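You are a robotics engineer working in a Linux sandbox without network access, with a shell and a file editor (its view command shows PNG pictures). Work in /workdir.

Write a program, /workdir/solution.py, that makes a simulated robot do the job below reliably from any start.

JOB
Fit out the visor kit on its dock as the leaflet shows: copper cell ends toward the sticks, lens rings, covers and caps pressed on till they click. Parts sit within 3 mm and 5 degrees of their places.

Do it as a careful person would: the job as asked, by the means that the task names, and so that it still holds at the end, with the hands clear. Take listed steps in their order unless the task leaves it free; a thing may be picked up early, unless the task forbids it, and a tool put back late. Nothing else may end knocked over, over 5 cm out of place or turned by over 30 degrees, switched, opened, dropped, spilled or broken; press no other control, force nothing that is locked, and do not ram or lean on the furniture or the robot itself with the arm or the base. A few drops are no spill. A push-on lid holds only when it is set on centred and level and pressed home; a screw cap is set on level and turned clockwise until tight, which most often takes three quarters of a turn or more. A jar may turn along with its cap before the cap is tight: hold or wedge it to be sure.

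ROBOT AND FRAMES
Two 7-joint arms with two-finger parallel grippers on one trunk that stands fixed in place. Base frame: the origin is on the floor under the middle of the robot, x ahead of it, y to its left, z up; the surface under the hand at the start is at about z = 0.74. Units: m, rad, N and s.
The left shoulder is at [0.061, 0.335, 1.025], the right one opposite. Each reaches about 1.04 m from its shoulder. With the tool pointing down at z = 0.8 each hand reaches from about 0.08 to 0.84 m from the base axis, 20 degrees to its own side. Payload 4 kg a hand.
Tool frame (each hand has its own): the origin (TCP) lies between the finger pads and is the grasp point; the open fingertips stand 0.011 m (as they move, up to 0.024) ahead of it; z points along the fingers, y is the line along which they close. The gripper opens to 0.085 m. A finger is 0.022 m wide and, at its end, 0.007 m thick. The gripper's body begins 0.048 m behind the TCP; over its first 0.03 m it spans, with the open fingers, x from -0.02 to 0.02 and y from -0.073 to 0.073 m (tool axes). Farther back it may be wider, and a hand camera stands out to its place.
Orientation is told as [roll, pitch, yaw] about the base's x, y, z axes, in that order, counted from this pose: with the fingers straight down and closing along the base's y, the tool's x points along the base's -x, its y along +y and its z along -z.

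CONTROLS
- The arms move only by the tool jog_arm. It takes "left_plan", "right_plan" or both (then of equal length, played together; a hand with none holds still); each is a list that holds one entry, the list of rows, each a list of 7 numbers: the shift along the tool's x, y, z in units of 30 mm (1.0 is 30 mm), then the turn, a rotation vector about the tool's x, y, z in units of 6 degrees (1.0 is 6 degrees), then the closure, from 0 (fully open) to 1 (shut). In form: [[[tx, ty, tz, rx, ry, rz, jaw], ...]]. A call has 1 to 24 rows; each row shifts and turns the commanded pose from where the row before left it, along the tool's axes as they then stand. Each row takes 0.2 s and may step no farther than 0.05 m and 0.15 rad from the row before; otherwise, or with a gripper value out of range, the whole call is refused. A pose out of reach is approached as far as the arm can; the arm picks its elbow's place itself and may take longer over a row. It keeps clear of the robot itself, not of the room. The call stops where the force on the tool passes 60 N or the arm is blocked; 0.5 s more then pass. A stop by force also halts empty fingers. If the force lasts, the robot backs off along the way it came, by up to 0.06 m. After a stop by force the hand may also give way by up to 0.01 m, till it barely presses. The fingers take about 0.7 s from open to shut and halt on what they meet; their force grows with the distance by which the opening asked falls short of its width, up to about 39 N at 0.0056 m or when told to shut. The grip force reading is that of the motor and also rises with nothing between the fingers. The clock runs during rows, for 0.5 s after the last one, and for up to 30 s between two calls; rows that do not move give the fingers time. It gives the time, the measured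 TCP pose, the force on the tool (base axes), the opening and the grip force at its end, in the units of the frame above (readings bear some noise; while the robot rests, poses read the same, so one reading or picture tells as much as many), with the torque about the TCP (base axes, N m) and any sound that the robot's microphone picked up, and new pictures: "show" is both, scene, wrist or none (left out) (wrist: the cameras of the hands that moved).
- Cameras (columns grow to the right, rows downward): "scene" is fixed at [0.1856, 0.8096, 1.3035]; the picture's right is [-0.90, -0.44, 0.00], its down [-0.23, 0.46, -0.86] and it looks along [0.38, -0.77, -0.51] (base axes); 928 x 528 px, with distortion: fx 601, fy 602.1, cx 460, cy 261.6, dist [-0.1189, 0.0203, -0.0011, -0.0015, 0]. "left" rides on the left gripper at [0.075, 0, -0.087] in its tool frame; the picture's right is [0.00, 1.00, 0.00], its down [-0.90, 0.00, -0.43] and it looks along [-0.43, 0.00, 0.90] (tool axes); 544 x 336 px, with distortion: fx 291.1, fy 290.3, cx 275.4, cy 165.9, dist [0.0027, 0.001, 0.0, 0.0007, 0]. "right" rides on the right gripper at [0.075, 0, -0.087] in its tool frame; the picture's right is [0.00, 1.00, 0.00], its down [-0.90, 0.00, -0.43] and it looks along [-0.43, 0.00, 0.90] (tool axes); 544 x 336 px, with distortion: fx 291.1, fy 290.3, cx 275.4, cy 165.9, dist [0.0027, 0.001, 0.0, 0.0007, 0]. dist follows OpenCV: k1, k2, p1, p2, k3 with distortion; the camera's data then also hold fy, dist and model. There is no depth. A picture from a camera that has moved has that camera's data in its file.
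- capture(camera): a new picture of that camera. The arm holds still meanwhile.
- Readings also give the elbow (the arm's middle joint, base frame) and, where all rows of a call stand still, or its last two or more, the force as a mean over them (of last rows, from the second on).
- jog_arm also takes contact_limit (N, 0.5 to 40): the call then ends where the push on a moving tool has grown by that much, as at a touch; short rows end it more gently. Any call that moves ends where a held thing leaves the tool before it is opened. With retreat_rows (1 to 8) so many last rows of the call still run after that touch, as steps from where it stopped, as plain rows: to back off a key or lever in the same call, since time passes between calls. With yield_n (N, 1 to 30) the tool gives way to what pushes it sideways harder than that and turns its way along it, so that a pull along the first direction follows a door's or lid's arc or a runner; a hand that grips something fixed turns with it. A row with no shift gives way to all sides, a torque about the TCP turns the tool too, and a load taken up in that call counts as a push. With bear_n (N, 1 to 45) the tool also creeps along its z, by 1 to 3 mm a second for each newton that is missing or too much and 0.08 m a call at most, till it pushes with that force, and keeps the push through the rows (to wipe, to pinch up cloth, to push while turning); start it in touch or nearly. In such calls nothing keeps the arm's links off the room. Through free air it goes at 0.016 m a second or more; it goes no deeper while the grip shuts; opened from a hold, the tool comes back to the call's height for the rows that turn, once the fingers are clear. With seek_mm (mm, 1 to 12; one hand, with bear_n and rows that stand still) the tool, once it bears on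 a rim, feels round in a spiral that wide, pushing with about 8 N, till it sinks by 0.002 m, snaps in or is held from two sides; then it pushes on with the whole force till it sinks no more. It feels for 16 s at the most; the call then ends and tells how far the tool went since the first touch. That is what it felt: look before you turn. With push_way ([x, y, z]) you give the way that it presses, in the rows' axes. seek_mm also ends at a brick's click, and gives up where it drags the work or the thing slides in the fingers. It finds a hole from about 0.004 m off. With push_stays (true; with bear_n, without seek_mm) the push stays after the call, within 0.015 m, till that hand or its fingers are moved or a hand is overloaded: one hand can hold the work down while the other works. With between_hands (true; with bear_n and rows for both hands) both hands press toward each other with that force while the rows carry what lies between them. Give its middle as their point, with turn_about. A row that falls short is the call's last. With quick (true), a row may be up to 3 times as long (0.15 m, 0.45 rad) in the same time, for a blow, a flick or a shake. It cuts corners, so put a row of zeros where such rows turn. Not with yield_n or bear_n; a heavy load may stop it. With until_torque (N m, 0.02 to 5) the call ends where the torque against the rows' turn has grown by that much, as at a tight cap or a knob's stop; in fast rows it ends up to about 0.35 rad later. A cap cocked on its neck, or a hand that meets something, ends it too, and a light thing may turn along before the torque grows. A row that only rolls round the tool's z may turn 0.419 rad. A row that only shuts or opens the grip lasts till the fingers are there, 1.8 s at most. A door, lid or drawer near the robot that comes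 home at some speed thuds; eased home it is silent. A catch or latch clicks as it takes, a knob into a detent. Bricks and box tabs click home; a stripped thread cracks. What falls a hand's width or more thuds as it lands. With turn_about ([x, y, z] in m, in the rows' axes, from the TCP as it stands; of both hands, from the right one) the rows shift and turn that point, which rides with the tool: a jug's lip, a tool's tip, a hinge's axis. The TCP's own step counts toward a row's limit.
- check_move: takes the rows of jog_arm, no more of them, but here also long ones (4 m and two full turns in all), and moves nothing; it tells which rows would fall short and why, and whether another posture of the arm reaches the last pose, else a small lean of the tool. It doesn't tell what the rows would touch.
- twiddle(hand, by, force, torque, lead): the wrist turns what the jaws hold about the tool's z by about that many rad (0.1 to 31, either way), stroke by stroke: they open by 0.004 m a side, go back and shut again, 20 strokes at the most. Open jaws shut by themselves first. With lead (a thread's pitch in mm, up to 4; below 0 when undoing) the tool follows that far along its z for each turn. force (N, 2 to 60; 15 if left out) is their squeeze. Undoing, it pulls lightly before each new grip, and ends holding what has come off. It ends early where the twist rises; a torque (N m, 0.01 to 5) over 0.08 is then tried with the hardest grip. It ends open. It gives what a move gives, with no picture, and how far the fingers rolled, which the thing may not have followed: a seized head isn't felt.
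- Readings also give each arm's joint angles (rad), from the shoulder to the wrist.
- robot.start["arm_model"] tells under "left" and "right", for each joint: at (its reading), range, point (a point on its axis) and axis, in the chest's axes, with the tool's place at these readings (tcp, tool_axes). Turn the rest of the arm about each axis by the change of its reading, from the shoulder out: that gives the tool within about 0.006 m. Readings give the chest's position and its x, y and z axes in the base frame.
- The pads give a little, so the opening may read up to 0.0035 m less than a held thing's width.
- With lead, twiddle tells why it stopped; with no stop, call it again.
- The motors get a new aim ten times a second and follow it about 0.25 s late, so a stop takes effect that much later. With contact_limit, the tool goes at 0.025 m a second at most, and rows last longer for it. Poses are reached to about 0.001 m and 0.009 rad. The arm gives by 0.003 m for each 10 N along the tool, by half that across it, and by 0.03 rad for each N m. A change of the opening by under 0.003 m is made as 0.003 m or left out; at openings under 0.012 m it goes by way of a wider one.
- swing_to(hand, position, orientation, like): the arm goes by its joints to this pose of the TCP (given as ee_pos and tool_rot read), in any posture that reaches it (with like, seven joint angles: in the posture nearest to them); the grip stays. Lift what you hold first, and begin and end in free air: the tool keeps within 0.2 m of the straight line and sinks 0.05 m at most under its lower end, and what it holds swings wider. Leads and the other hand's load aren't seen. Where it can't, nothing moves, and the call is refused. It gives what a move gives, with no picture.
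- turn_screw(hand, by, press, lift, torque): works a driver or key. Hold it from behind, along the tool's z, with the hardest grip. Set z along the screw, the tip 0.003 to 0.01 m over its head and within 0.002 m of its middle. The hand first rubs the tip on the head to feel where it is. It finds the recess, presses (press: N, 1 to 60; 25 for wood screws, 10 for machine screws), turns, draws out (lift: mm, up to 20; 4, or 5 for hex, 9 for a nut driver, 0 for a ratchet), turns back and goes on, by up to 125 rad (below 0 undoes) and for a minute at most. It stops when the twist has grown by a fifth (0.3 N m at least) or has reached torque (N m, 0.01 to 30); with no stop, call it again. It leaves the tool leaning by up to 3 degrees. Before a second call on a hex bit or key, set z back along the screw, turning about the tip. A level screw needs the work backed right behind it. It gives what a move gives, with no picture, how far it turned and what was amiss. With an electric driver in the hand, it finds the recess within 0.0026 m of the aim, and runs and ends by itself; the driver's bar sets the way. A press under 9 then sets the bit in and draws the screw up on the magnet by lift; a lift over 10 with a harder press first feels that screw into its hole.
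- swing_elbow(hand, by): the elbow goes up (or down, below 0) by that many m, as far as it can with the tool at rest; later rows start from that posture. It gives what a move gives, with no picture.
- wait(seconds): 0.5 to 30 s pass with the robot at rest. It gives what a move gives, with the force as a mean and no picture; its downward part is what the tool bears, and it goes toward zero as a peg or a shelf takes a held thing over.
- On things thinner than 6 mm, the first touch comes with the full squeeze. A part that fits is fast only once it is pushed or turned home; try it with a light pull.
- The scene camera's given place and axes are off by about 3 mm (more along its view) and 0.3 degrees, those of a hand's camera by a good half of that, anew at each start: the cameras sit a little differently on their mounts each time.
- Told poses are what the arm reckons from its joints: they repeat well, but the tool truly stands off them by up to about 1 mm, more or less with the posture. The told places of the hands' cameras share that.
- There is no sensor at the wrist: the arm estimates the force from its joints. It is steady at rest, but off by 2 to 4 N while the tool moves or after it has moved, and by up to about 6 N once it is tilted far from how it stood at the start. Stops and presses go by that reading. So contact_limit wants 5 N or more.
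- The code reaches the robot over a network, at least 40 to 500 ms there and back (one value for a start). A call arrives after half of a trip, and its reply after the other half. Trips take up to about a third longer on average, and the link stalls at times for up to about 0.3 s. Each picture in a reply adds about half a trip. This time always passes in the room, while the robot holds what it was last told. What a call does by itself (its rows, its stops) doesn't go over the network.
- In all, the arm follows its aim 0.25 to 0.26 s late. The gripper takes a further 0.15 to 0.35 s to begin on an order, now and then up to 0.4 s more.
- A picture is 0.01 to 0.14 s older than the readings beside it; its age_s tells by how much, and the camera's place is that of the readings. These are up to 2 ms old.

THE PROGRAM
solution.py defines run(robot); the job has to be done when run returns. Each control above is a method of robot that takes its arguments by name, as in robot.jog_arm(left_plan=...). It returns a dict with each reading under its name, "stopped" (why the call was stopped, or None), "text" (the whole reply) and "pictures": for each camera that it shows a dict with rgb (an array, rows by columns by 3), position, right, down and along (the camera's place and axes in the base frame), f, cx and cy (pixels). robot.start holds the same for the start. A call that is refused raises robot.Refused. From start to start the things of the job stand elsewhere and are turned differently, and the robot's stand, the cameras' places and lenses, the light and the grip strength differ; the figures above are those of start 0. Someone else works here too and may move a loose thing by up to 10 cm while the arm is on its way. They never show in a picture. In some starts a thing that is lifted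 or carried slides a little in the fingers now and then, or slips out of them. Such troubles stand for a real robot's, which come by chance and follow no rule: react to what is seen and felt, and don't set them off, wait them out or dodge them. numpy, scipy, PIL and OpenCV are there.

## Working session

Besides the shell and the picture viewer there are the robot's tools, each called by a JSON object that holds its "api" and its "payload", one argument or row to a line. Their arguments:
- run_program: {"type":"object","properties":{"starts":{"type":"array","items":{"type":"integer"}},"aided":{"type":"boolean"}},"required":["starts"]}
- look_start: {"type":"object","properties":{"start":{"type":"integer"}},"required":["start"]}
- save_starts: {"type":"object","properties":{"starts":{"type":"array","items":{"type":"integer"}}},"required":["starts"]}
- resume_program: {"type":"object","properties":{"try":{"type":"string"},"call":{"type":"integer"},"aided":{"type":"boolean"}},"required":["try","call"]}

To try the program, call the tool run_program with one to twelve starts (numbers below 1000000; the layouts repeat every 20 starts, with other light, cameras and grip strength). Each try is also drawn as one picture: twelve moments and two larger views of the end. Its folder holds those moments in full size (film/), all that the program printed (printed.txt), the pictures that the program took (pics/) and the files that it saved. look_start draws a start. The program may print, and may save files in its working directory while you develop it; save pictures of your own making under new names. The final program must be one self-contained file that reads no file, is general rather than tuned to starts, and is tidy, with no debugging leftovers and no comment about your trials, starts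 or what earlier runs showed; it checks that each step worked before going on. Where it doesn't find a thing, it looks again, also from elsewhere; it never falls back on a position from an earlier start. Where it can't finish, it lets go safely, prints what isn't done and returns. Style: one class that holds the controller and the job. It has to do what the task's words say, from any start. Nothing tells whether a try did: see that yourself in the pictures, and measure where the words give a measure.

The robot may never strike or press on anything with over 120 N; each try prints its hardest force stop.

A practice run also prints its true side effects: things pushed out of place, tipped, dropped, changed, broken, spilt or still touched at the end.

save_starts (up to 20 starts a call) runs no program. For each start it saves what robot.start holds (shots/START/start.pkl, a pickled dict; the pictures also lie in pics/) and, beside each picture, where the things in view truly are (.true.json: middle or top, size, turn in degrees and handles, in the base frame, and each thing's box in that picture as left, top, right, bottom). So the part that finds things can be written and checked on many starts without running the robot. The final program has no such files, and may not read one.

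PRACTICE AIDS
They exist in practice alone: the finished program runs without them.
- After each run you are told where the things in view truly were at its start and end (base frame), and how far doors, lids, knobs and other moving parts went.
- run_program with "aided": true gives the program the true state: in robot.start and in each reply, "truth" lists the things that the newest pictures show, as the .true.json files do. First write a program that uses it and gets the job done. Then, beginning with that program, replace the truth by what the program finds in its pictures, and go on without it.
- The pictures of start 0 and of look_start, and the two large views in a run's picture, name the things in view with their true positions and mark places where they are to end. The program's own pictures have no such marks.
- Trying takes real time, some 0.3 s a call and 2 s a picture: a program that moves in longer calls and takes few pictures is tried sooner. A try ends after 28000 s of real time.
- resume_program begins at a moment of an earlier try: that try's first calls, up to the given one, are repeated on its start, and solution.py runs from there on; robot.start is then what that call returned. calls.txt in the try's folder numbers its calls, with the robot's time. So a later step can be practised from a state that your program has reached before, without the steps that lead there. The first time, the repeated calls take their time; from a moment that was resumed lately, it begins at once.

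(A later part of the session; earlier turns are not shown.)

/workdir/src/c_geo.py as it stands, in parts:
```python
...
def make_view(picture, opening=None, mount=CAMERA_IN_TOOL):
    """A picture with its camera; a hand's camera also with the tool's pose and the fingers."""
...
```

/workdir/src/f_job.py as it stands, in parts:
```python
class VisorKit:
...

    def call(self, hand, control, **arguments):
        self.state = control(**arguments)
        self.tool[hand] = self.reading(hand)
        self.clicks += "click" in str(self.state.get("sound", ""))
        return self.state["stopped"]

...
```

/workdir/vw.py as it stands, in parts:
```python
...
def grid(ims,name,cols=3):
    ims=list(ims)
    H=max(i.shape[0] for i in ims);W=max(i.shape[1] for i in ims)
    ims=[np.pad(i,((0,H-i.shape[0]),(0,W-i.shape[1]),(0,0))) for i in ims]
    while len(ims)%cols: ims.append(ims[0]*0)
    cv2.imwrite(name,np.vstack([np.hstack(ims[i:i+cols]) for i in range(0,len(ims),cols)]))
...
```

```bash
        part.pose = seat.host.pose @ local
        part.seat, seat.part = seat, part
        self.set_jaws(hand, WIDE_OPEN)
        views = self.view_from(hand, self.lookout(hand, tool, 0.06)[::-1])
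        self.refit_host(seat.host, views)
        pose, share = fit_pose(part.model, part.pose, views, (0.003,) * 3 + (0.1,) * 3, things=self.things(part))
        shift, angle = seat_error(part, pose, seat)
        self.note("seated", part.name, shift / MM, np.degrees(angle), share)  #DEV
        part.pose = pose
        seat.done = True

    def fit_part(self, name):
        for _ in range(8):
            seats = [seat for seat in self.seats if seat.name == name and not seat.done]
            parts = [part for part in self.parts if part.name == name and not part.seat]
            if not seats:
                return
            try:
                plan = self.pick_up(parts[0], seats)
                if plan.seat:
                    self.insert(plan)
                else:
                    self.set_down(plan)
            except RuntimeError as trouble:
                self.note("TROUBLE", trouble)  #DEV
                if self.hold:
                    raise

    def run(self):
        for hand in reversed(HANDS):
            self.swing(hand, self.rest_pose(hand))
        views = []
        for hand in HANDS:
            own = self.sweep(hand)
            self.calibrate(hand, own)
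            views += own
        self.find_all(views)
        for name, *_ in STEPS:
            self.fit_part(name)
        for hand in HANDS:
            self.park(hand)


def run(robot):
    VisorKit(robot).run()
EOF
python3 - <<'EOF'
s=open('/workdir/src/c_geo.py').read()
s=s.replace("[Record(model=model, pose=pose), *things])]","[Record(model=model, pose=pose), *things, *view.load])]").replace("return Record(image=image, pose=tool @ mount, tool=tool,","return Record(image=image, pose=tool @ mount, tool=tool, load=[],")
open('/workdir/src/c_geo.py','w').write(s)
s=open('/workdir/src/f_job.py').read()
s=s.replace("view.load = Record(model=hold.part.model, pose=view.tool @ pose)","view.load = [Record(model=hold.part.model, pose=view.tool @ pose)]").replace("near.pose, near.tool = self.mount[hand], np.eye(4)","near.pose, near.tool, near.load = self.mount[hand], np.eye(4), []")
open('/workdir/src/f_job.py','w').write(s)
EOF
cat > src/z_aided.py <<'EOF'
NAME={'charging dock':'dock','trial visor':'visor','face pad':'pad','control wand':'wand','battery cell':'cell','cell cover':'cover','stick cap':'cap','red lens ring':'red ring','blue lens ring':'blue ring','power pack':'pack','visor kit board':'board'}
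def guesses(part,t):
    R=turn([0,0,np.radians(t['yaw'])]);out=[];tl=np.radians(t['tilt'])
    if part.kind=='board': return [frame((*t['centre'][:2],0.74),R)]
    if part.kind=='cell': R=R@turn([-np.pi/2,0,0])
    for a in (np.arange(12)*np.pi/6 if tl>0.01 else [0]):
        out.append(frame(t['centre'],turn(np.array([np.cos(a),np.sin(a),0])*tl)@R)@frame(-part.model.middle))
    return out
def aided_fit(self,part,t,views):
    part.pose=None
    views=[v for v in views if in_sight(v,np.array([t['centre']],float),[])[0] or part.kind in('dock','board')]
    if part.kind=='board':
        part.pose,sh=fit_pose(part.model,guesses(part,t)[0],views,(.01,.01,.0003,1e-4,1e-4,.05));return
    part.pose,sh=max((self.refine(part,g,views,(5,4,3,2,1.5,1.5)) for g in guesses(part,t)),key=lambda r:r[1])
    self.note('found',part.name,(middle_of(part)-t['centre'])/MM,np.degrees(tilt_of(part.pose[:3,:3]@own_up(part.kind))),t['tilt'],sh)
def find_all(self,views):
    T={(t['name'],tuple(np.round(t['centre'],2))):t for v in views for t in v.truth if t['name'] in NAME}
    T=list(T.values())
    for part in [self.board,self.dock,*self.parts]:
        k=[i for i,t in enumerate(T) if NAME[t['name']]==part.name][0]
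        aided_fit(self,part,T.pop(k),views)
    self.furnish()
def relocate(self,part,views):
    ts=[t for t in views[-1].truth if NAME.get(t['name'])==part.name]
    t=min(ts,key=lambda t:np.linalg.norm(t['centre']-middle_of(part)))
    aided_fit(self,part,t,views)
VisorKit.find_all=find_all;VisorKit.relocate=relocate
EOF
cat > src/z_debug.py <<'EOF'
import pickle,time,traceback,builtins
np.set_printoptions(precision=2,suppress=True,linewidth=250)
_out=open('notes.txt','w');_log=[]
def _note(self,*a):
    print('%.0f'%self.state['t'],*[round(float(x),4 if abs(x)<0.1 else 2) if isinstance(x,(float,np.floating)) else x for x in a],file=_out,flush=True)
def _report(self,hand,tool,tag):
    st=self.state
    self.note('   ',tag,(self.tool[hand][:3,3]-tool[:3,3])/MM,st[hand+'_contact_force'],st[hand+'_opening'],st['stopped'],{k:v for k,v in st.items() if not k.startswith(('left_','right_','chest')) and k not in('text','t','stopped','pictures','truth')})
VisorKit.note=_note;VisorKit.report=_report
class _Spy:
    def __init__(s,r): s.r=r;s.start=r.start;s.Refused=r.Refused;s.n=0;s.last=r.start;s.txt=open('texts.txt','w')
    def __getattr__(s,k):
        def f(**a):
            o=getattr(s.r,k)(**a);s.n+=1;s.last=o
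            print('#',s.n,k,{q:(len(v[0]) if q.endswith('plan') else v) for q,v in a.items()},'\n'+'\n'.join(l for l in o['text'].split('\n') if not l.startswith(('left_','right_','chest','truth'))) [:700],file=s.txt,flush=True)
            return o
        return f
_look=VisorKit.look
def _look2(self,hand):
    v=_look(self,hand);o=self.robot.last;v.truth=o.get('truth');v.n=self.robot.n
    _log.append(dict(n=v.n,t=self.state['t'],hand=hand,pic=o['pictures'][hand],truth=v.truth,opening=self.state[hand+'_opening'],mount=self.mount[hand],hold=self.hold and (self.hold.part.name,self.hold.pose.copy()),things=[(t.name,t.pose.copy()) for t in self.things()]))
    return v
VisorKit.look=_look2
def run(robot):
    t0=time.time();k=VisorKit(_Spy(robot))
    try: k.run()
    except Exception: print(traceback.format_exc()[-600:]);print(traceback.format_exc(),file=_out,flush=True)
    pickle.dump(_log,open('log.pkl','wb'));print('real',round(time.time()-t0),'cpu',round(time.process_time()))
EOF
cat > build.py <<'EOF'
import sys,glob,re
mode=sys.argv[1]
s=''.join(open(f).read() for f in sorted(glob.glob('/workdir/src/[a-f]_*.py')))
if mode=='final':
    s=''.join(l for l in s.splitlines(True) if '#DEV' not in l)
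else:
    if mode=='aided': s+=open('/workdir/src/z_aided.py').read()
    s+=open('/workdir/src/z_debug.py').read()
    for f in sys.argv[2:]: s+=open(f).read()
open('/workdir/solution.py','w').write(s);compile(s,'solution.py','exec');print(len(s.splitlines()),'lines')
EOF
cat > offline.py <<'EOF'
from lib import *
exec(open('src/z_aided.py').read())
VisorKit.note=lambda s,*a: VERB and print('   ',*[round(float(x),2) if isinstance(x,float) else x for x in a])
VERB=0
from types import SimpleNamespace as NS
def kit(nm,L):
    k=VisorKit(NS(start=L[0]['state']))
    for h in HANDS: k.tool[h]=k.rest_pose(h)
    vs=[V(e,nm) for e in L[1:9]]
    for v,e in zip(vs,L[1:9]): v.truth=e['truth']
    return k,vs
if __name__=='__main__':
  for nm,L in logs()[int(sys.argv[1])::int(sys.argv[2])]:
    t0=time.time();k,vs=kit(nm,L);k.find_all(vs);out=[]
    for name,*_ in STEPS:
        for it in range(6):
            seats=[s for s in k.seats if s.name==name and not s.done];parts=[p for p in k.parts if p.name==name and not p.seat]
            if not seats: break
            p=k.next_move(parts[0],seats)
            if not p: out.append(name+' NONE');p=NS(goal=seats[0].host.pose@seats[0].poses[0],seat=seats[0])
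            else: out.append('%s%s %s %.1f %d/%d'%(name,'' if p.seat else '*',p.hand[0],p.cost,np.degrees(tilt_of(-(parts[0].pose@p.grip)[:3,2])),np.degrees(tilt_of(-(p.goal@p.grip)[:3,2]))))
            parts[0].pose=p.goal
            if p.seat: p.seat.done=True;parts[0].seat=p.seat
            else:
                r=resting_frame(parts[0],p.goal);parts[0].pose=unrolled(parts[0],frame(r[:3,3],turn(unit(np.cross(r[:3,2],UP))*tilt_of(r[:3,2])))@frame(-r[:3,3])@p.goal)
    print(nm,round(time.time()-t0),'; '.join(out),flush=True)
EOF
(OMP_NUM_THREADS=1 python3 offline.py 0 2 > /tmp/o1 2>&1 &  OMP_NUM_THREADS=1 python3 offline.py 1 2; wait; cat /tmp/o1)
```

```text
007_start5 7 visor l 0.7 0/0; blue ring r 0.7 0/0; red ring l 0.7 7/0; pad r 1.1 0/0; wand l 0.8 1/0; wand l 0.5 0/0; cell l 0.2 5/0; cell r 1.4 10/9; cover l 0.8 11/9; cover r 1.0 14/9; cap l 0.0 0/0; cap NONE; pack NONE
008_start1 3 visor l 2.0 20/20; blue ring r 0.7 0/0; red ring l 1.4 9/10; pad r 1.8 9/9; wand l 0.5 0/0; wand r 0.5 0/0; cell l 0.4 0/0; cell r 0.2 0/0; cover l 1.2 15/10; cover r 0.7 2/10; cap l 0.9 9/9; cap r 0.0 0/0; pack r 0.6 0/0
008_start12 5 visor l 1.0 0/2; blue ring r 0.5 0/2; red ring l 2.2 22/38; pad r 1.1 0/2; wand l 0.7 0/2; wand r 0.8 0/2; cell l 2.5 10/10; cell r 0.6 0/2; cover l 1.8 4/22; cover r 0.8 3/10; cap l 0.1 0/2; cap r 0.2 0/2; pack r 1.4 20/20
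008_start18 8 visor l 0.7 0/0; blue ring r 1.6 11/10; red ring l 1.4 9/9; pad l 1.4 10/9; wand l 0.6 0/0; wand l 0.6 2/0; cell l 1.0 0/0; cell* r 0.1 0/0; cell l 1.7 9/9; cover l 0.9 11/0; cover l 1.6 24/0; cap l 0.0 0/0; cap NONE; pack r 0.6 0/0
008_start2 5 visor l 1.5 10/10; blue ring r 0.5 0/2; red ring l 0.9 0/2; pad r 1.2 0/2; wand l 0.7 0/2; wand r 0.8 1/2; cell l 0.2 0/2; cell r 1.0 14/2; cover l 0.7 3/2; cover r 1.0 5/2; cap l 0.4 10/7; cap l 0.2 0/2; pack r 0.9 10/9
008_start4 4 visor l 2.0 20/19; blue ring r 1.1 5/0; red ring l 2.3 24/39; pad r 1.3 3/0; wand l 0.5 0/0; wand r 1.0 1/9; cell l 0.3 0/0; cell r 0.3 0/0; cover l 0.7 0/0; cover r 0.9 4/0; cap l 1.0 20/19; cap r 0.5 10/9; pack r 0.4 0/0
008_start8 4 visor l 1.5 10/10; blue ring r 0.5 0/0; red ring l 0.6 0/0; pad r 1.1 0/0; wand l 0.5 0/0; wand r 0.5 0/0; cell l 0.1 0/0; cell r 0.0 0/0; cover l 0.7 0/0; cover r 0.8 9/10; cap l 0.0 0/0; cap r 0.0 0/0; pack NONE
007_start16 11 visor l 1.5 10/10; blue ring r 2.2 21/39; red ring l 1.4 10/9; pad r 1.1 0/0; wand l 0.9 3/9; wand r 0.5 0/0; cell l 1.1 9/10; cell r 0.0 0/0; cover l 1.2 13/10; cover r 1.1 3/0; cap l 0.0 0/0; cap* l 3.4 56/16; cap NONE; pack r 0.9 12/0
008_start0 6 visor l 1.5 10/11; blue ring r 0.5 0/1; red ring l 1.2 22/1; pad r 1.1 0/1; wand l 0.5 0/1; wand r 0.5 0/1; cell l 0.1 0/1; cell r 0.1 0/1; cover l 1.7 19/1; cover r 1.3 4/1; cap l 0.5 10/9; cap r 0.9 20/18; pack r 0.6 0/1
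008_start10 5 visor l 1.0 0/0; blue ring r 0.5 0/0; red ring l 0.7 0/0; pad r 1.1 0/0; wand l 0.5 0/0; wand r 0.5 0/0; cell l 0.2 0/0; cell r 2.2 0/0; cover l 1.7 21/0; cover r 1.0 20/10; cap l 0.5 10/9; cap NONE; pack r 0.6 0/0
008_start15 5 visor l 1.7 9/6; blue ring r 0.6 0/3; red ring l 0.6 0/3; pad r 1.1 0/3; wand l 0.7 0/3; wand r 0.6 0/3; cell l 0.7 9/6; cell r 1.3 9/3; cover l 0.8 0/3; cover r 0.7 0/3; cap l 0.4 9/7; cap r 0.4 9/8; pack r 1.5 10/13
008_start19 5 visor l 1.8 9/11; blue ring r 0.8 8/2; red ring l 2.2 20/38; pad r 1.6 10/12; wand l 0.6 0/2; wand r 0.6 0/2; cell l 0.3 0/2; cell r 0.4 0/2; cover l 1.3 1/7; cover r 1.7 4/12; cap l 0.1 0/2; cap r 1.0 19/22; pack r 1.0 10/9
008_start3 8 visor l 1.5 9/10; blue ring r 0.7 8/0; red ring l 1.8 15/9; pad r 1.1 2/0; wand l 0.6 1/0; wand r 1.3 10/10; cell l 0.5 0/0; cell r 0.4 0/0; cover l 1.3 2/0; cover r 1.0 1/10; cap NONE; cap r 0.0 0/0; pack r 0.6 0/0
008_start6 4 visor l 1.5 9/9; blue ring r 1.1 18/0; red ring l 0.5 0/0; pad r 1.1 0/0; wand l 0.7 0/0; wand r 0.6 0/0; cell l 0.1 0/0; cell r 0.2 0/0; cover l 1.0 10/9; cover r 0.7 2/9; cap l 0.0 0/0; cap r 0.0 0/0; pack r 0.6 0/0
```

```bash
cd /workdir; python3 build.py aided
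```

```text
968 lines
```

{"api": "run_program", "payload": {
  "starts": [1,2],
  "aided": true
}}

```text
start 1: the program ran to its end; ended at 0 s after 0 calls; force stops 0; side effects: none; picture: runs/009_start1/film.png
truly, at the start (base frame, m): charging dock middle [0.627, -0.036, 0.761], turned -89.0 degrees; trial visor middle [0.786, 0.071, 0.777], turned -89.0 degrees; face pad middle [0.788, -0.144, 0.762], turned -89.0 degrees; power pack middle [0.743, -0.35, 0.773], turned 154.0 degrees; control wand middle [0.618, 0.186, 0.764], turned -93.0 degrees; battery cell middle [0.751, 0.22, 0.756], turned -131.0 degrees; control wand middle [0.622, -0.258, 0.764], turned -85.0 degrees; battery cell middle [0.632, -0.395, 0.756], turned -177.0 degrees; blue lens ring middle [0.742, -0.285, 0.756], turned -89.0 degrees; cell cover middle [0.539, 0.331, 0.752], turned 96.0 degrees; stick cap middle [0.81, 0.202, 0.756], turned -1.0 degrees; red lens ring middle [0.792, 0.317, 0.756], turned 163.0 degrees; cell cover middle [0.57, -0.409, 0.754], turned 27.0 degrees; stick cap middle [0.646, -0.318, 0.756], turned 68.0 degrees
truly, at the end (base frame, m): charging dock middle [0.627, -0.036, 0.761], turned -89.0 degrees; trial visor middle [0.786, 0.071, 0.777], turned -89.0 degrees; face pad middle [0.788, -0.144, 0.762], turned -89.0 degrees; power pack middle [0.743, -0.35, 0.773], turned 154.0 degrees; control wand middle [0.618, 0.186, 0.764], turned -93.0 degrees; battery cell middle [0.751, 0.22, 0.756], turned -131.0 degrees; control wand middle [0.622, -0.258, 0.764], turned -85.0 degrees; battery cell middle [0.632, -0.395, 0.756], turned -177.0 degrees; blue lens ring middle [0.742, -0.285, 0.756], turned -89.0 degrees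; cell cover middle [0.539, 0.331, 0.752], turned 96.0 degrees; stick cap middle [0.81, 0.202, 0.756], turned -1.0 degrees; red lens ring middle [0.792, 0.317, 0.756], turned 163.0 degrees; cell cover middle [0.57, -0.409, 0.754], turned 27.0 degrees; stick cap middle [0.646, -0.318, 0.756], turned 68.0 degrees
ry: k.run()
         ~~~~~^^
  File "solution.py", line 899, in run
    self.swing(hand, self.rest_pose(hand))
    ~~~~~~~~~~^^^^^^^^^^^^^^^^^^^^^^^^^^^^
  File "solution.py", line 565, in swing
    self.call(hand, self.robot.swing_to, hand=hand, position=goal[:3, 3].tolist(), orientation=orientation.tolist(),
    ~~~~~~~~~^^^^^^^^^^^^^^^^^^^^^^^^^^^^^^^^^^^^^^^^^^^^^^^^^^^^^^^^^^^^^^^^^^^^^^^^^^^^^^^^^^^^^^^^^^^^^^^^^^^^^^^
              like=arm_angles(hand, goal).tolist())
              ^^^^^^^^^^^^^^^^^^^^^^^^^^^^^^^^^^^^^
TypeError: VisorKit.call() got multiple values for argument 'hand'

real 0 cpu 0

start 2: the program ran to its end; ended at 0 s after 0 calls; force stops 0; side effects: none; picture: runs/009_start2/film.png
truly, at the start (base frame, m): charging dock middle [0.491, 0.009, 0.759], turned -176.0 degrees; trial visor middle [0.741, 0.143, 0.777], turned -91.0 degrees; face pad middle [0.739, -0.072, 0.762], turned -91.0 degrees; power pack middle [0.793, -0.303, 0.773], turned -112.0 degrees; control wand middle [0.516, 0.299, 0.764], turned -45.0 degrees; battery cell middle [0.465, 0.162, 0.747], turned -138.0 degrees; control wand middle [0.57, -0.182, 0.764], turned -87.0 degrees; battery cell middle [0.724, -0.343, 0.753], turned -3.0 degrees; blue lens ring middle [0.69, -0.212, 0.756], turned -91.0 degrees; cell cover middle [0.57, 0.401, 0.755], turned 91.0 degrees; stick cap middle [0.799, 0.399, 0.756], turned 41.0 degrees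; red lens ring middle [0.763, 0.324, 0.756], turned -126.0 degrees; cell cover middle [0.511, -0.304, 0.755], turned -177.0 degrees; stick cap middle [0.5, -0.125, 0.756], turned -135.0 degrees; visor kit board middle [0.648, 0.039, 0.75], turned -91.0 degrees
truly, at the end (base frame, m): charging dock middle [0.491, 0.009, 0.759], turned -176.0 degrees; trial visor middle [0.741, 0.143, 0.777], turned -91.0 degrees; face pad middle [0.739, -0.072, 0.762], turned -91.0 degrees; power pack middle [0.793, -0.303, 0.773], turned -112.0 degrees; control wand middle [0.516, 0.299, 0.764], turned -45.0 degrees; battery cell middle [0.465, 0.162, 0.747], turned -138.0 degrees; control wand middle [0.57, -0.182, 0.764], turned -87.0 degrees; battery cell middle [0.724, -0.343, 0.753], turned -3.0 degrees; blue lens ring middle [0.69, -0.212, 0.756], turned -91.0 degrees; cell cover middle [0.57, 0.401, 0.755], turned 91.0 degrees; stick cap middle [0.799, 0.399, 0.756], turned 41.0 degrees; red lens ring middle [0.763, 0.324, 0.756], turned -126.0 degrees; cell cover middle [0.511, -0.304, 0.755], turned -177.0 degrees; stick cap middle [0.5, -0.125, 0.756], turned -135.0 degrees; visor kit board middle [0.648, 0.039, 0.75], turned -91.0 degrees
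ry: k.run()
         ~~~~~^^
  File "solution.py", line 899, in run
    self.swing(hand, self.rest_pose(hand))
    ~~~~~~~~~~^^^^^^^^^^^^^^^^^^^^^^^^^^^^
  File "solution.py", line 565, in swing
    self.call(hand, self.robot.swing_to, hand=hand, position=goal[:3, 3].tolist(), orientation=orientation.tolist(),
    ~~~~~~~~~^^^^^^^^^^^^^^^^^^^^^^^^^^^^^^^^^^^^^^^^^^^^^^^^^^^^^^^^^^^^^^^^^^^^^^^^^^^^^^^^^^^^^^^^^^^^^^^^^^^^^^^
              like=arm_angles(hand, goal).tolist())
              ^^^^^^^^^^^^^^^^^^^^^^^^^^^^^^^^^^^^^
TypeError: VisorKit.call() got multiple values for argument 'hand'

real 0 cpu 0
```

```bash
cd /workdir; sed -i 's/def call(self, hand, control, \*\*arguments)/def call(self, hand, control, \/, **arguments)/' src/f_job.py; sed -i 's/print(traceback.format_exc()\[-600:\])/print(traceback.format_exc()[-150:])/' src/z_debug.py; python3 build.py aided; python3 -m pyflakes solution.py 2>&1 | head
```

```text
968 lines
python3.13: No module named pyflakes
```

{"api": "run_program", "payload": {
  "starts": [1],
  "aided": true
}}

```text
start 1: the program ran to its end; ended at 588 s after 386 calls; force stops 0; side effects: none; picture: runs/010_start1/film.png
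truly, at the start (base frame, m): charging dock middle [0.627, -0.036, 0.761], turned -89.0 degrees; trial visor middle [0.786, 0.071, 0.777], turned -89.0 degrees; face pad middle [0.788, -0.144, 0.762], turned -89.0 degrees; power pack middle [0.743, -0.35, 0.773], turned 154.0 degrees; control wand middle [0.618, 0.186, 0.764], turned -93.0 degrees; battery cell middle [0.751, 0.22, 0.756], turned -131.0 degrees; control wand middle [0.622, -0.258, 0.764], turned -85.0 degrees; battery cell middle [0.632, -0.395, 0.756], turned -177.0 degrees; blue lens ring middle [0.742, -0.285, 0.756], turned -89.0 degrees; cell cover middle [0.539, 0.331, 0.752], turned 96.0 degrees; stick cap middle [0.81, 0.202, 0.756], turned -1.0 degrees; red lens ring middle [0.792, 0.317, 0.756], turned 163.0 degrees; cell cover middle [0.57, -0.409, 0.754], turned 27.0 degrees; stick cap middle [0.646, -0.318, 0.756], turned 68.0 degrees
truly, at the end (base frame, m): charging dock middle [0.629, -0.036, 0.761], turned -89.0 degrees; trial visor middle [0.651, -0.035, 0.791], turned -89.0 degrees; face pad middle [0.651, -0.035, 0.822], turned -89.0 degrees; power pack middle [0.577, -0.036, 0.787], turned -89.0 degrees; control wand middle [0.627, 0.095, 0.778], turned -89.0 degrees; control wand middle [0.629, -0.166, 0.778], turned -89.0 degrees; blue lens ring middle [0.652, -0.003, 0.819], turned 15.0 degrees; cell cover middle [0.601, -0.166, 0.789], turned -89.0 degrees; stick cap middle [0.669, 0.095, 0.793], turned 60.0 degrees; red lens ring middle [0.653, -0.067, 0.819], turned 90.0 degrees; cell cover middle [0.599, 0.094, 0.789], turned 90.0 degrees
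real 635 cpu 12
```

```bash
cd /workdir; cat runs/010_start1/notes.txt | grep -v found | cut -c1-190 | head -150
```

```text
27 calibrated left [ 1.39  2.37 -2.86] 0.98
40 calibrated right [-1.93 -1.13  0.55] 0.99
40 plan visor left 1.96 0.014 True 20.0
57 gripped 0.04 [-2.0, 1.5, 2.5] [-0.13 -0.01  1.68]
62 hold [ 0.06 -0.04  1.29] [-0.73  0.48 -0.8 ] 0.57
62 hold [-0.76 -0.13  0.9 ] [ 0.62 -0.52  0.55] 0.66
62 host dock [0.3  0.13 0.17] [-0.07  0.12  0.12] 0.77
63 hold [-0.03  0.04  0.02] [ 0.03 -0.11 -0.  ] 0.62
63 host dock [-0.09  0.28 -0.04] [-0.25  0.1  -0.03] 0.78
64     above [ 0.26 -0.43 14.24] [-0.5, 1.9, -0.9] 0.04 None {"left joints allow a turn about the tool's z of": [4.363, -3.142]}
67     touch [ 0.06  0.27 -0.16] [-1.9, 0.3, 3.0] 0.04 None {"left joints allow a turn about the tool's z of": [4.363, -3.142]}
70     left [ 0.06  1.27 37.64] [-1.4, 0.5, 1.0] 0.046 None {"left joints allow a turn about the tool's z of": [4.363, -2.967]}
74 host dock [-0.08 -0.27 -0.4 ] [ 0.1  -0.14  0.03] 0.87
74 seated visor [-0.05  0.3   0.92] 0.38 0.89
74 plan blue ring right 0.68 0.014 True 0.0002
93 gripped 0.0473 [0.9, -1.0, 0.1] [0.72 0.3  0.31]
100 hold [-0.42 -0.02 -0.1 ] [ 0.15 -0.26  0.  ] 0.8
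100 hold [ 0.19 -0.03 -0.19] [0.05 0.15 0.  ] 0.78
100 host visor [-0.43 -0.91 -0.  ] [ 0.06 -0.25 -0.11] 0.76
101 hold [ 0.03 -0.01 -0.06] [0.06 0.08 0.  ] 0.78
101 host visor [0.05 0.05 0.02] [ 0.01 -0.02  0.02] 0.79
102     above [ 0.16 -0.3  14.52] [0.2, -2.9, 0.7] 0.0473 None {"right joints allow a turn about the tool's z of": [5.411, -1.222]}
105     touch [0.36 0.7  4.02] [2.1, -1.5, 3.6] 0.0473 stopped in row 9 (right hand): the force on the tool changed by as much as was asked; the commanded pose now lies on the row's line, as
108     press15 [0.36 0.9  3.72] [-1.5, -2.7, 14.5] 0.0473 None {"right joints allow a turn about the tool's z of": [5.411, -1.222]}
110     press25 [-0.04  0.9   2.62] [-4.4, -5.6, 24.8] 0.0473 None {"right joints allow a turn about the tool's z of": [5.411, -1.222], 'heard': 'snap'}
113     press35 [0.16 1.1  2.22] [-8.0, -7.8, 34.8] 0.0473 None {"right joints allow a turn about the tool's z of": [5.411, -1.222]}
116     press45 [ 1.36  0.7  -4.18] [-10.0, -9.0, 43.7] 0.0473 None {"right joints allow a turn about the tool's z of": [5.411, -1.222]}
120     left [0.46 0.5  3.22] [1.3, -1.8, 0.0] 0.0544 None {"right joints allow a turn about the tool's z of": [5.411, -1.222]}
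124 host visor [-0.17  0.75 -0.17] [-0.09 -0.01  0.56] 0.85
124 seated blue ring [0.05 0.23 1.88] 0.21 0.87
124 plan red ring left 1.43 0.014 True 10.0
143 gripped 0.048 [-2.1, 0.4, -1.9] [ 0.52 -0.43 -0.09]
150 hold [-0.2  -0.05 -0.55] [-0.01 -0.53  0.01] 0.8
150 hold [ 0.32  0.01 -0.5 ] [-0.01  0.17  0.  ] 0.73
150 host visor [0.05 1.22 0.11] [0.15 0.38 0.14] 0.79
151 hold [ 0.08 -0.   -0.11] [-0.    0.2  -0.02] 0.72
151 host visor [ 0.03  0.02 -0.18] [0.09 0.2  0.03] 0.74
152     above [-0.1   0.22 14.03] [-2.4, 0.4, 0.7] 0.048 None {"left joints allow a turn about the tool's z of": [2.618, -4.014]}
155     touch [ 0.5  -0.38  4.03] [-2.8, 1.5, 7.9] 0.048 None {"left joints allow a turn about the tool's z of": [2.618, -4.014]}
158     press15 [ 1.1  -1.18  4.03] [-2.7, 1.7, 13.6] 0.048 None {"left joints allow a turn about the tool's z of": [2.618, -4.014]}
160     press25 [ 1.1  -1.68  1.63] [-6.5, 4.8, 25.3] 0.0475 None {"left joints allow a turn about the tool's z of": [2.618, -4.014], 'heard': 'snap'}
163     press35 [ 1.6  -2.78 -2.57] [-10.0, 8.2, 34.9] 0.0473 None {"left joints allow a turn about the tool's z of": [2.618, -4.014]}
166     press45 [ 1.7  -2.78 -2.67] [-13.1, 9.6, 44.7] 0.0473 None {"left joints allow a turn about the tool's z of": [2.618, -4.014]}
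170     left [ 0.3  -0.18 -1.97] [-0.7, 2.5, -1.7] 0.0552 None {"left joints allow a turn about the tool's z of": [2.618, -4.014]}
175 host visor [ 0.56 -0.31 -0.04] [-0.13  0.19  0.06] 0.87
175 seated red ring [-0.02 -0.13  1.87] 0.75 0.88
175 plan pad right 1.79 0.014 True 10.0
191 gripped 0.0151 [2.0, -3.1, 0.1] [-0.28 -0.    0.03]
197 hold [1.12 0.01 0.  ] [ 0.24 -0.14 -0.08] 0.69
197 hold [ 0.03 -0.01  0.01] [-0.06  0.02  0.02] 0.7
197 host visor [-0.2  -1.08  0.47] [ 0.03 -0.62 -0.15] 0.75
198 hold [-0.01  0.    0.03] [-0.01 -0.05  0.03] 0.63
198 host visor [ 0.04  0.06 -0.09] [ 0.02 -0.11  0.02] 0.79
200     above [ 0.46 -0.05 14.16] [1.4, -2.0, -0.6] 0.0149 None {"right joints allow a turn about the tool's z of": [4.712, -2.443]}
202     touch [0.16 0.25 1.06] [2.4, -1.8, 5.0] 0.0149 None {"right joints allow a turn about the tool's z of": [4.712, -2.443]}
205     left [-0.14 -0.45 37.46] [1.2, -2.2, -2.4] 0.0208 None {"right joints allow a turn about the tool's z of": [4.712, -2.443]}
210 host visor [-0.46 -0.07  0.61] [-0.1  -0.09  0.02] 0.73
210 seated pad [ 0.14  0.27 -1.18] 0.44 0.73
210 plan wand left 0.51 0.014 True 0.0001
225 gripped 0.04 [-1.6, 1.5, -1.4] [-0.46 -0.38  0.86]
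229 hold [ 0.22 -0.16  0.75] [ 0.11  0.41 -0.24] 0.66
229 hold [-0.04 -0.02  0.14] [ 0.18 -0.05 -0.06] 0.68
229 host dock [0.95 0.62 0.73] [ 0.03 -0.19 -0.01] 0.83
230 hold [ 0.01 -0.01  0.04] [ 0.07 -0.02  0.01] 0.68
230 host dock [ 0.06 -0.18  0.1 ] [-0.11 -0.17  0.07] 0.79
232     above [-0.69  0.09 13.08] [-0.9, 0.4, -1.6] 0.04 None {"left joints allow a turn about the tool's z of": [4.189, -3.316]}
234     touch [ 0.41 -0.61  0.18] [-1.7, 1.8, 2.7] 0.04 None {"left joints allow a turn about the tool's z of": [4.189, -3.316]}
237     left [-0.09 -0.11 38.78] [-0.9, -1.2, -1.5] 0.046 None {"left joints allow a turn about the tool's z of": [4.189, -3.316]}
241 host dock [-0.   -0.44 -0.57] [ 0.43 -0.   -0.09] 0.84
241 seated wand [ 0.17  0.41 -0.7 ] 0.97 0.79
241 plan wand right 0.52 0.014 True 0.0001
256 gripped 0.04 [0.3, -2.3, 0.5] [0.09 0.36 0.08]
260 hold [-0.24  0.02  0.06] [ 0.13  0.27 -0.09] 0.7
260 hold [ 0.    0.04 -0.07] [0.08 0.05 0.03] 0.75
260 host dock [-0.48 -0.84  0.26] [-0.09  0.16 -0.14] 0.77
262 hold [-0.01  0.02  0.05] [ 0.09 -0.   -0.02] 0.73
262 host dock [ 0.01  0.02 -0.06] [-0.01  0.03 -0.  ] 0.76
263     above [-0.82  0.01 13.45] [2.7, -2.6, -0.7] 0.04 None {"right joints allow a turn about the tool's z of": [3.491, -4.014]}
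265     touch [0.68 0.31 0.45] [0.0, -2.0, 1.9] 0.04 None {"right joints allow a turn about the tool's z of": [3.491, -4.014]}
268     left [ 0.58  0.01 39.05] [0.9, -1.9, -1.2] 0.046 None {"right joints allow a turn about the tool's z of": [3.491, -4.014]}
272 host dock [-0.05  0.54  0.26] [-0.42 -0.36  0.26] 0.82
272 seated wand [ 0.15  0.21 -1.41] 1.27 0.82
272 plan cell left 0.52 0.014 True 0.0
287 gripped 0.0139 [-0.9, 2.0, -0.9] [0.2  0.1  1.34]
292 hold [ 0.46 -0.03  0.44] [0.   0.87 0.09] 0.83
292 hold [-0.   -0.01  0.06] [ 0.01  0.11 -0.18] 0.86
292 host wand [0.93 0.18 1.35] [ 0.34 -0.38  0.18] 0.81
294 hold [ 0.02  0.03 -0.07] [0.01 0.19 0.13] 0.86
294 host wand [0.1  0.06 0.21] [ 0.14  0.05 -0.09] 0.82
295     above [ 0.2   0.22 21.54] [-3.4, 0.3, -0.8] 0.0139 None {"left joints allow a turn about the tool's z of": [4.014, -3.142]}
297     touch [ 0.6   0.02 11.24] [-3.4, 0.3, 0.9] 0.0139 stopped in row 9 (left hand): the force on the tool changed by as much as was asked; the commanded pose now lies on the row's line, 
300     left [ 0.1   0.62 51.24] [-1.6, 1.3, -0.7] 0.0196 None {"left joints allow a turn about the tool's z of": [4.014, -3.142]}
306 host wand [-0.41  1.26 -0.17] [ 0.02  0.11 -0.2 ] 0.8
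306 seated cell [-0.17 -1.17  0.22] 2.95 0.54
306 plan cell right 0.53 0.014 True 0.0
320 gripped 0.0139 [1.7, -1.2, -0.1] [-0.61 -0.86  0.13]
327 hold [-1.07  0.02 -0.43] [ 0.   -0.    0.05] 0.86
327 hold [ 0.04  0.01 -0.04] [0.   0.09 0.13] 0.92
327 host wand [ 0.15 -0.13  0.21] [-0.04 -0.02  0.03] 0.82
328 hold [ 0.22  0.02 -0.33] [ 0.    0.24 -0.02] 0.82
328 host wand [ 0.03 -0.05  0.17] [-0.   -0.1  -0.02] 0.81
329     above [ 0.56  0.42 22.68] [0.9, -0.9, 1.0] 0.0139 None {"right joints allow a turn about the tool's z of": [3.316, -4.014]}
332     touch [ 0.36  0.32 13.58] [0.9, -2.2, 1.5] 0.0139 stopped in row 9 (right hand): the force on the tool changed by as much as was asked; the commanded pose now lies on the row's line,
335     left [ 0.36  0.52 52.98] [1.4, -2.0, -1.5] 0.0196 None {"right joints allow a turn about the tool's z of": [3.316, -4.014]}
339 host wand [-0.38 -0.03  0.14] [-0.03 -0.15 -0.02] 0.78
339 seated cell [ 0.9  -1.04  2.76] 8.74 0.56
339 plan cover left 1.27 0.014 True 16.91
354 gripped 0.0276 [-2.7, 1.9, 3.5] [0.42 0.74 0.45]
365 hold [-0.6   0.05  0.37] [ 0.01 -0.    0.1 ] 1.0
365 hold [-0.07 -0.07  0.14] [-0.   -0.14 -0.2 ] 0.88
365 host wand [ 0.39  1.82 -0.  ] [ 0.09 -0.15  0.67] 0.6
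366 hold [0.05 0.08 0.01] [-0.03 -0.22  0.22] 0.86
366 host wand [-0.02 -0.42 -0.14] [ 0.22  0.13 -0.42] 0.68
368     above [-0.13 -0.46 10.16] [-2.0, 1.4, 1.8] 0.0276 None {"left joints allow a turn about the tool's z of": [1.047, -5.585]}
370     touch [0.37 0.54 4.46] [-0.9, 1.5, 0.6] 0.0276 stopped in row 7 (left hand): the force on the tool changed by as much as was asked; the commanded pose now lies on the row's line, as 
373     press15 [ 0.87 -1.06  0.16] [-4.6, 4.3, 15.4] 0.0276 None {"left joints allow a turn about the tool's z of": [1.047, -5.585]}
376     press25 [ 0.87 -1.66  0.16] [-6.6, 6.9, 24.6] 0.0276 None {"left joints allow a turn about the tool's z of": [1.047, -5.585]}
378     press35 [ 0.67 -1.86 -1.34] [-11.9, 11.4, 35.6] 0.0276 None {"left joints allow a turn about the tool's z of": [1.047, -5.585], 'heard': 'snap'}
381     press45 [ 0.87 -1.86 -2.44] [-13.8, 12.8, 45.4] 0.0276 None {"left joints allow a turn about the tool's z of": [1.047, -5.585]}
384     left [ 0.77  0.54 -0.24] [0.9, 0.9, 0.2] 0.0336 None {"left joints allow a turn about the tool's z of": [1.047, -5.585]}
389 host wand [-0.1   0.23  0.01] [0.04 0.16 0.45] 0.88
389 seated cover [ 0.11  0.34 -0.38] 0.45 0.98
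389 plan cover right 0.74 0.014 True 2.49
408 gripped 0.0 [1.4, -2.7, 0.3] [-0.39 -0.75 -0.65]
411 TROUBLE the fingers missed the cover
411 plan cover right 0.8 0.014 True 12.84
415 plan cover right 1.19 0.014 True 8.83
426 gripped 0.0276 [2.1, -3.3, -1.3] [-0.26  0.6   0.32]
436 hold [ 1.18 -0.05 -0.67] [-0.03 -1.09 -0.14] 1.0
436 hold [ 0.13 -0.01 -0.22] [ 0.02  0.02 -0.11] 0.93
436 host wand [-0.06 -0.97  0.44] [-0.   -0.17 -0.65] 0.68
437 hold [-0.09  0.07 -0.08] [-0.03  0.31  0.02] 0.72
437 host wand [ 0.05 -0.16  0.57] [ 0.05 -0.11  0.28] 0.75
438     above [ 0.42 -0.11  8.88] [0.8, -2.3, -0.3] 0.0276 None {"right joints allow a turn about the tool's z of": [2.618, -4.014]}
440     touch [0.52 0.09 1.58] [0.2, -3.2, 6.5] 0.0276 None {"right joints allow a turn about the tool's z of": [2.618, -4.014]}
443     press15 [ 0.72 -0.01  0.28] [-0.7, -4.4, 14.9] 0.0276 None {"right joints allow a turn about the tool's z of": [2.618, -4.014]}
446     press25 [ 0.72  0.09 -0.02] [-5.3, -8.5, 25.7] 0.0276 None {"right joints allow a turn about the tool's z of": [2.618, -4.014]}
448     press35 [ 0.62 -0.11 -0.82] [-8.3, -10.0, 35.9] 0.0276 None {"right joints allow a turn about the tool's z of": [2.618, -4.014], 'heard': 'snap'}
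451     press45 [ 0.92 -0.11 -1.42] [-13.3, -14.2, 46.0] 0.0276 None {"right joints allow a turn about the tool's z of": [2.618, -4.014]}
455     left [-0.18  0.49  5.58] [0.2, -3.0, -1.2] 0.0336 None {"right joints allow a turn about the tool's z of": [2.618, -4.014]}
460 host wand [-0.71 -0.37 -0.25] [0.09 0.49 0.13] 0.9
460 seated cover [0.25 0.25 0.42] 0.31 0.93
460 plan cap left 0.88 0.014 True 10.0
477 gripped 0.0168 [-0.8, 0.2, 1.6] [-0.28 -0.2  -0.28]
482 hold [-0.11  0.05  0.15] [-0.01 -0.12 -0.  ] 0.83
482 hold [-0.2   0.03  0.04] [-0.   -0.06 -0.  ] 0.74
482 host wand [ 0.55  0.8  -0.36] [-0.18 -0.11  0.22] 0.93
483 hold [ 0.2  -0.05 -0.08] [0.01 0.06 0.01] 0.96
483 host wand [ 0.04 -0.05 -0.12] [-0.3  -0.1  -0.01] 0.96
485     above [ 0.23 -0.73 13.77] [-1.5, 0.5, 0.0] 0.0187 None {"left joints allow a turn about the tool's z of": [4.887, -1.92]}
```

```bash
cd /workdir; sed -i "s/k not in('text','t','stopped','pictures','truth')/'joints' not in k and k not in('text','t','stopped','pictures','truth')/; s/st\['stopped'\],{/(st['stopped'] or '')[:60],{/" src/z_debug.py; tail -n +165 runs/010_start1/notes.txt | sed 's/{"[a-z]* joints[^]]*\]//' | cut -c1-150 | grep -v -e hold -e host; grep -n -A7 "bear_n': 45" runs/010_start1/texts.txt | head -12 | cut -c1-400; grep -A22 "bear_n': 45" runs/010_start1/texts.txt | sed -n 8,22p | cut -c1-300;  grep -m1 "stopped in row" runs/010_start1/texts.txt
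```

```text
451     press45 [ 0.92 -0.11 -1.42] [-13.3, -14.2, 46.0] 0.0276 None }
455     left [-0.18  0.49  5.58] [0.2, -3.0, -1.2] 0.0336 None }
460 seated cover [0.25 0.25 0.42] 0.31 0.93
460 plan cap left 0.88 0.014 True 10.0
470 found cap [ 0.9   0.25 -0.63] 0.0 0 1.0
477 gripped 0.0168 [-0.8, 0.2, 1.6] [-0.28 -0.2  -0.28]
485     above [ 0.23 -0.73 13.77] [-1.5, 0.5, 0.0] 0.0187 None }
487     touch [ 0.43 -0.23  7.17] [-0.7, 1.1, -0.2] 0.0187 stopped in row 7 (left hand): the force on the tool changed by as much as was asked; the co
490     press15 [ 1.13 -0.63  1.57] [-3.3, 2.2, 15.4] 0.0187 None }
492     press25 [ 1.23 -0.83  1.37] [-7.6, 3.9, 25.0] 0.0187 None }
495     press35 [ 1.73 -1.23 -1.53] [-12.5, 6.1, 33.9] 0.0187 None }
498     press45 [ 1.63 -1.03 -3.63] [-17.7, 7.8, 45.6] 0.0187 None }
501     left [ 0.43 -0.23  4.47] [-1.4, 0.7, 0.2] 0.0248 None }
506 seated cap [ 0.34 -0.19  2.55] 2.79 0.99
506 plan cap right 0.0246 0.014 True 0.0
514 found cap [-0.74 -0.43 -0.43] 0.0 0 1.0
522 gripped 0.0161 [0.0, -2.9, 2.1] [ 0.52 -0.15 -0.39]
531     above [ 0.92  0.44 14.26] [0.0, -1.4, 1.2] 0.0184 None }
534     touch [ 0.02 -0.16  3.16] [-0.4, -2.5, 2.8] 0.0184 stopped in row 9 (right hand): the force on the tool changed by as much as was asked; the c
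537     press15 [ 0.12 -0.06  1.66] [-1.7, -2.5, 14.3] 0.0184 None , 'heard': 'snap'}
539     press25 [0.62 0.04 1.56] [-4.6, -2.9, 25.3] 0.0184 None }
542     press35 [ 1.02  0.94 -1.84] [-9.7, -3.8, 34.5] 0.0184 None }
545     press45 [ 1.32  1.24 -3.54] [-13.8, -4.3, 44.9] 0.0184 None }
548     left [-0.48 -0.16  6.16] [1.3, -2.7, -0.5] 0.0248 None }
553 seated cap [-0.18 -0.21  2.39] 1.82 0.92
553 plan pack right 0.45 0.014 True 0.0001
557 found pack [ 0.49 -0.24  0.05] 0.0 0 0.99
564 gripped 0.0701 [1.5, -1.2, -0.1] [ 0.34  0.06 -0.54]
575     above [ 0.28  0.1  14.03] [0.0, -1.1, -1.6] 0.0701 None }
578     touch [0.88 0.6  1.13] [0.4, -0.5, 3.8] 0.0701 None }
581     left [-0.42  0.1  37.83] [1.9, -0.9, -1.3] 0.076 None }
584 seated pack [-0.88  0.93  0.96] 0.55 0.93
182:# 68 jog_arm {'right_plan': 10, 'bear_n': 45, 'push_way': [0.0018, -0.0015, 1.0]} 
183-t: 115.8
184-right joints allow a turn about the tool's z of: [5.411, -1.222]
185-# 69 jog_arm {'right_plan': 1} 
186-t: 117.9
187-right joints allow a turn about the tool's z of: [5.411, -1.222]
188-# 70 jog_arm {'right_plan': 3} 
189-t: 119.8
--
263:# 97 jog_arm {'left_plan': 10, 'bear_n': 45, 'push_way': [-0.177, -0.0018, 0.9842]} 
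264-t: 165.8
265-left joints allow a turn about the tool's z of: [2.618, -4.014]
t: 119.8
right joints allow a turn about the tool's z of: [5.411, -1.222]
# 71 jog_arm {'right_plan': 1} 
t: 120.9
right joints allow a turn about the tool's z of: [5.411, -1.222]
# 72 jog_arm {'right_plan': 4} 
t: 122.4
right joints allow a turn about the tool's z of: [5.236, -1.222]
# 73 capture {'camera': 'right'} 
taken
# 74 jog_arm {'right_plan': 3} 
t: 124.1
right joints allow a turn about the tool's z of: [5.411, -1.222]
# 75 capture {'camera': 'right'} 
taken
stopped in row 9 (right hand): the force on the tool changed by as much as was asked; the commanded pose now lies on the row's line, as far along as the tool got
```

View /workdir/runs/010_start1/film.png

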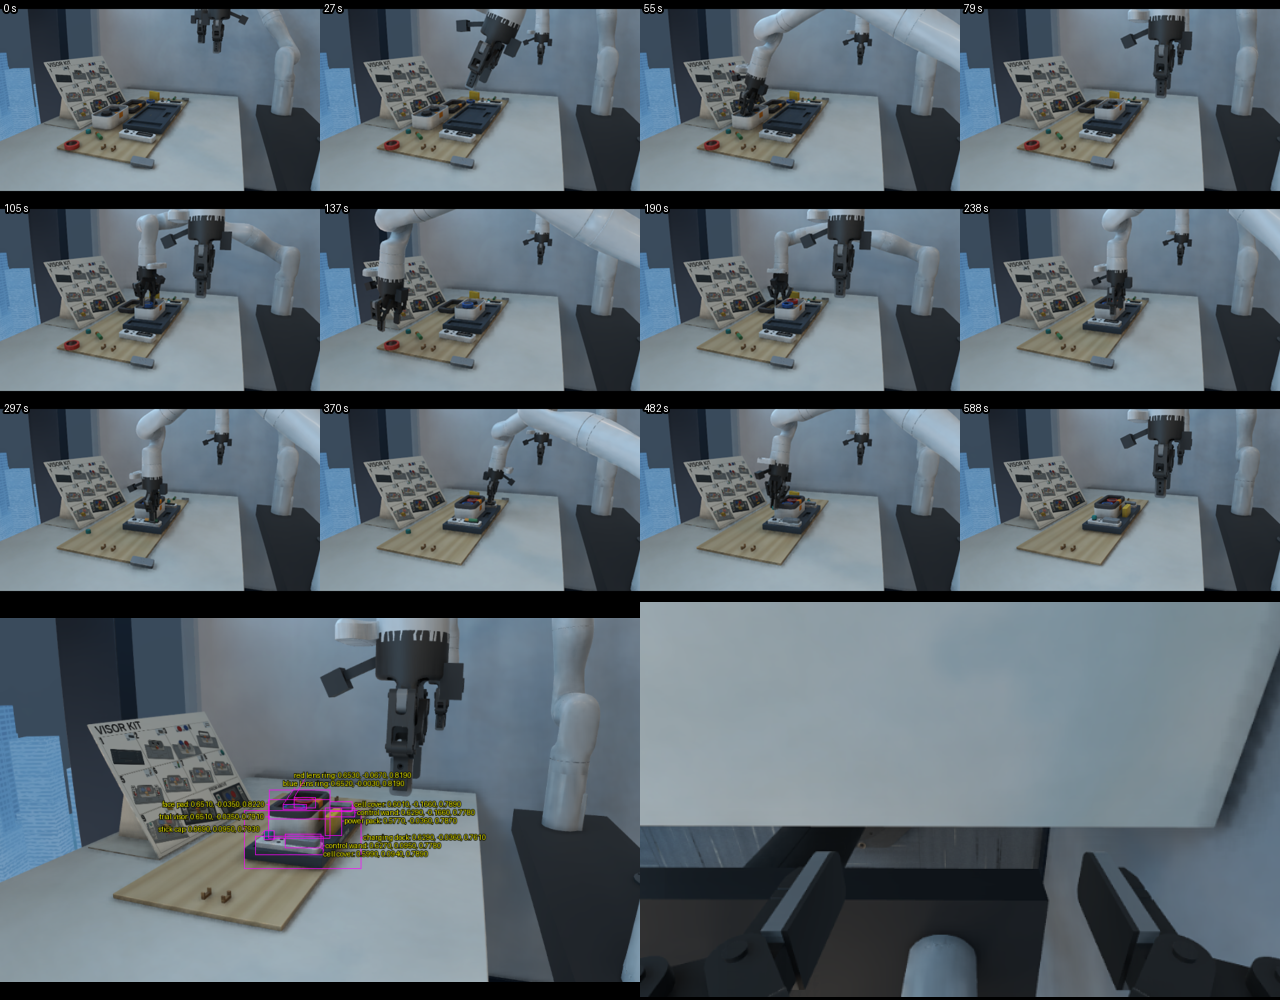

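```bash
cd /workdir; grep -B3 -A1 heard runs/010_start1/texts.txt | grep -e '^#' -e heard | cut -c1-100; sed -n '/^389 plan/,/^426/p' runs/010_start1/notes.txt | cut -c1-120; head -c 600 runs/010_start1/calls.txt; cat > show.py <<'EOF'
from lib import *
def load(run): return pickle.load(open(f'/workdir/runs/{run}/log.pkl','rb'))
def LV(e): return make_view(e['pic'],e['opening'],e['mount'])
def sheet(run,ts,cols=3,g=0.75,zoom=1):
    L=load(run);ims=[]
    for t in ts:
        e=min(L,key=lambda e:abs(e['t']-t));im=(255*(e['pic']['rgb'][:,:,::-1]/255.)**g).astype(np.uint8)
        if zoom>1:
            w,h=544//zoom,336//zoom;im=cv2.resize(im[190-h//2:190+h//2,275-w//2:275+w//2],(544,336),interpolation=cv2.INTER_CUBIC)
        ims.append(cv2.putText(np.ascontiguousarray(im),'%.0f %s #%d'%(e['t'],e['hand'],e['n']),(5,18),0,0.6,(0,255,255),2))
    grid(ims,'/workdir/v/a.png',cols)
if __name__=='__main__': sheet(sys.argv[1],[float(x) for x in sys.argv[2:]],zoom=int(os.environ.get('Z',1)))
EOF
python3 show.py 010_start1 294 304 306 337 339 401 412 366 483
```

```text
# 66 jog_arm {'right_plan': 10, 'bear_n': 25, 'push_way': [0.0018, -0.0015, 1.0]} 
heard: snap
# 67 jog_arm {'right_plan': 10, 'bear_n': 35, 'push_way': [0.0018, -0.0015, 1.0]} 
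# 95 jog_arm {'left_plan': 10, 'bear_n': 25, 'push_way': [-0.177, -0.0018, 0.9842]} 
heard: snap
# 96 jog_arm {'left_plan': 10, 'bear_n': 35, 'push_way': [-0.177, -0.0018, 0.9842]} 
# 251 jog_arm {'left_plan': 10, 'bear_n': 35, 'push_way': [0.1723, 0.0002, 0.9851]} 
heard: snap
# 252 jog_arm {'left_plan': 10, 'bear_n': 45, 'push_way': [0.1723, 0.0002, 0.9851]} 
# 295 jog_arm {'right_plan': 10, 'bear_n': 35, 'push_way': [-0.0134, 0.0006, 0.9999]} 
heard: snap
# 296 jog_arm {'right_plan': 10, 'bear_n': 45, 'push_way': [-0.0134, 0.0006, 0.9999]} 
# 321 jog_arm {'left_plan': 8, 'contact_limit': 8} 
heard: snap
# 351 jog_arm {'right_plan': 10, 'bear_n': 15, 'push_way': [0.003, -0.004, 1.0]} 
heard: snap
# 352 jog_arm {'right_plan': 10, 'bear_n': 25, 'push_way': [0.003, -0.004, 1.0]} 
389 plan cover right 0.74 0.014 True 2.49
400 found cover [1.16 1.22 6.1 ] 11.76 11 0.63
408 gripped 0.0 [1.4, -2.7, 0.3] [-0.39 -0.75 -0.65]
411 TROUBLE the fingers missed the cover
411 plan cover right 0.8 0.014 True 12.84
415 found cover [ 0.85  0.04 -1.1 ] 12.69 0 0.66
415 plan cover right 1.19 0.014 True 8.83
419 found cover [-0.26 -0.76 -0.43] 0.0011 0 0.79
426 gripped 0.0276 [2.1, -3.3, -1.3] [-0.26  0.6   0.32]
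1 7.8 s swing_to
2 15.2 s swing_to
3 16.1 s jog_arm
4 18.9 s jog_arm
5 19.1 s capture
6 21.3 s jog_arm
7 21.5 s capture
8 24.2 s jog_arm
9 24.4 s capture
10 26.6 s jog_arm
11 26.8 s capture
12 28.6 s jog_arm
13 29.5 s jog_arm
14 32.2 s jog_arm
15 32.5 s capture
16 34.7 s jog_arm
17 35.0 s capture
18 37.4 s jog_arm
19 37.6 s capture
20 39.8 s jog_arm
21 40.1 s capture
22 43.2 s jog_arm
23 47.1 s jog_arm
24 47.3 s capture
25 48.7 s jog_arm
26 49.0 s capture
27 50.9 s jog_arm
28 52.1 s jog_arm
29 54.6 s jog_arm
30 56.6 s jog_arm
31 57.9 s jog_arm
32 60.0 s jog_arm
33 60.2 s capture
34 61.6 s jog_
```

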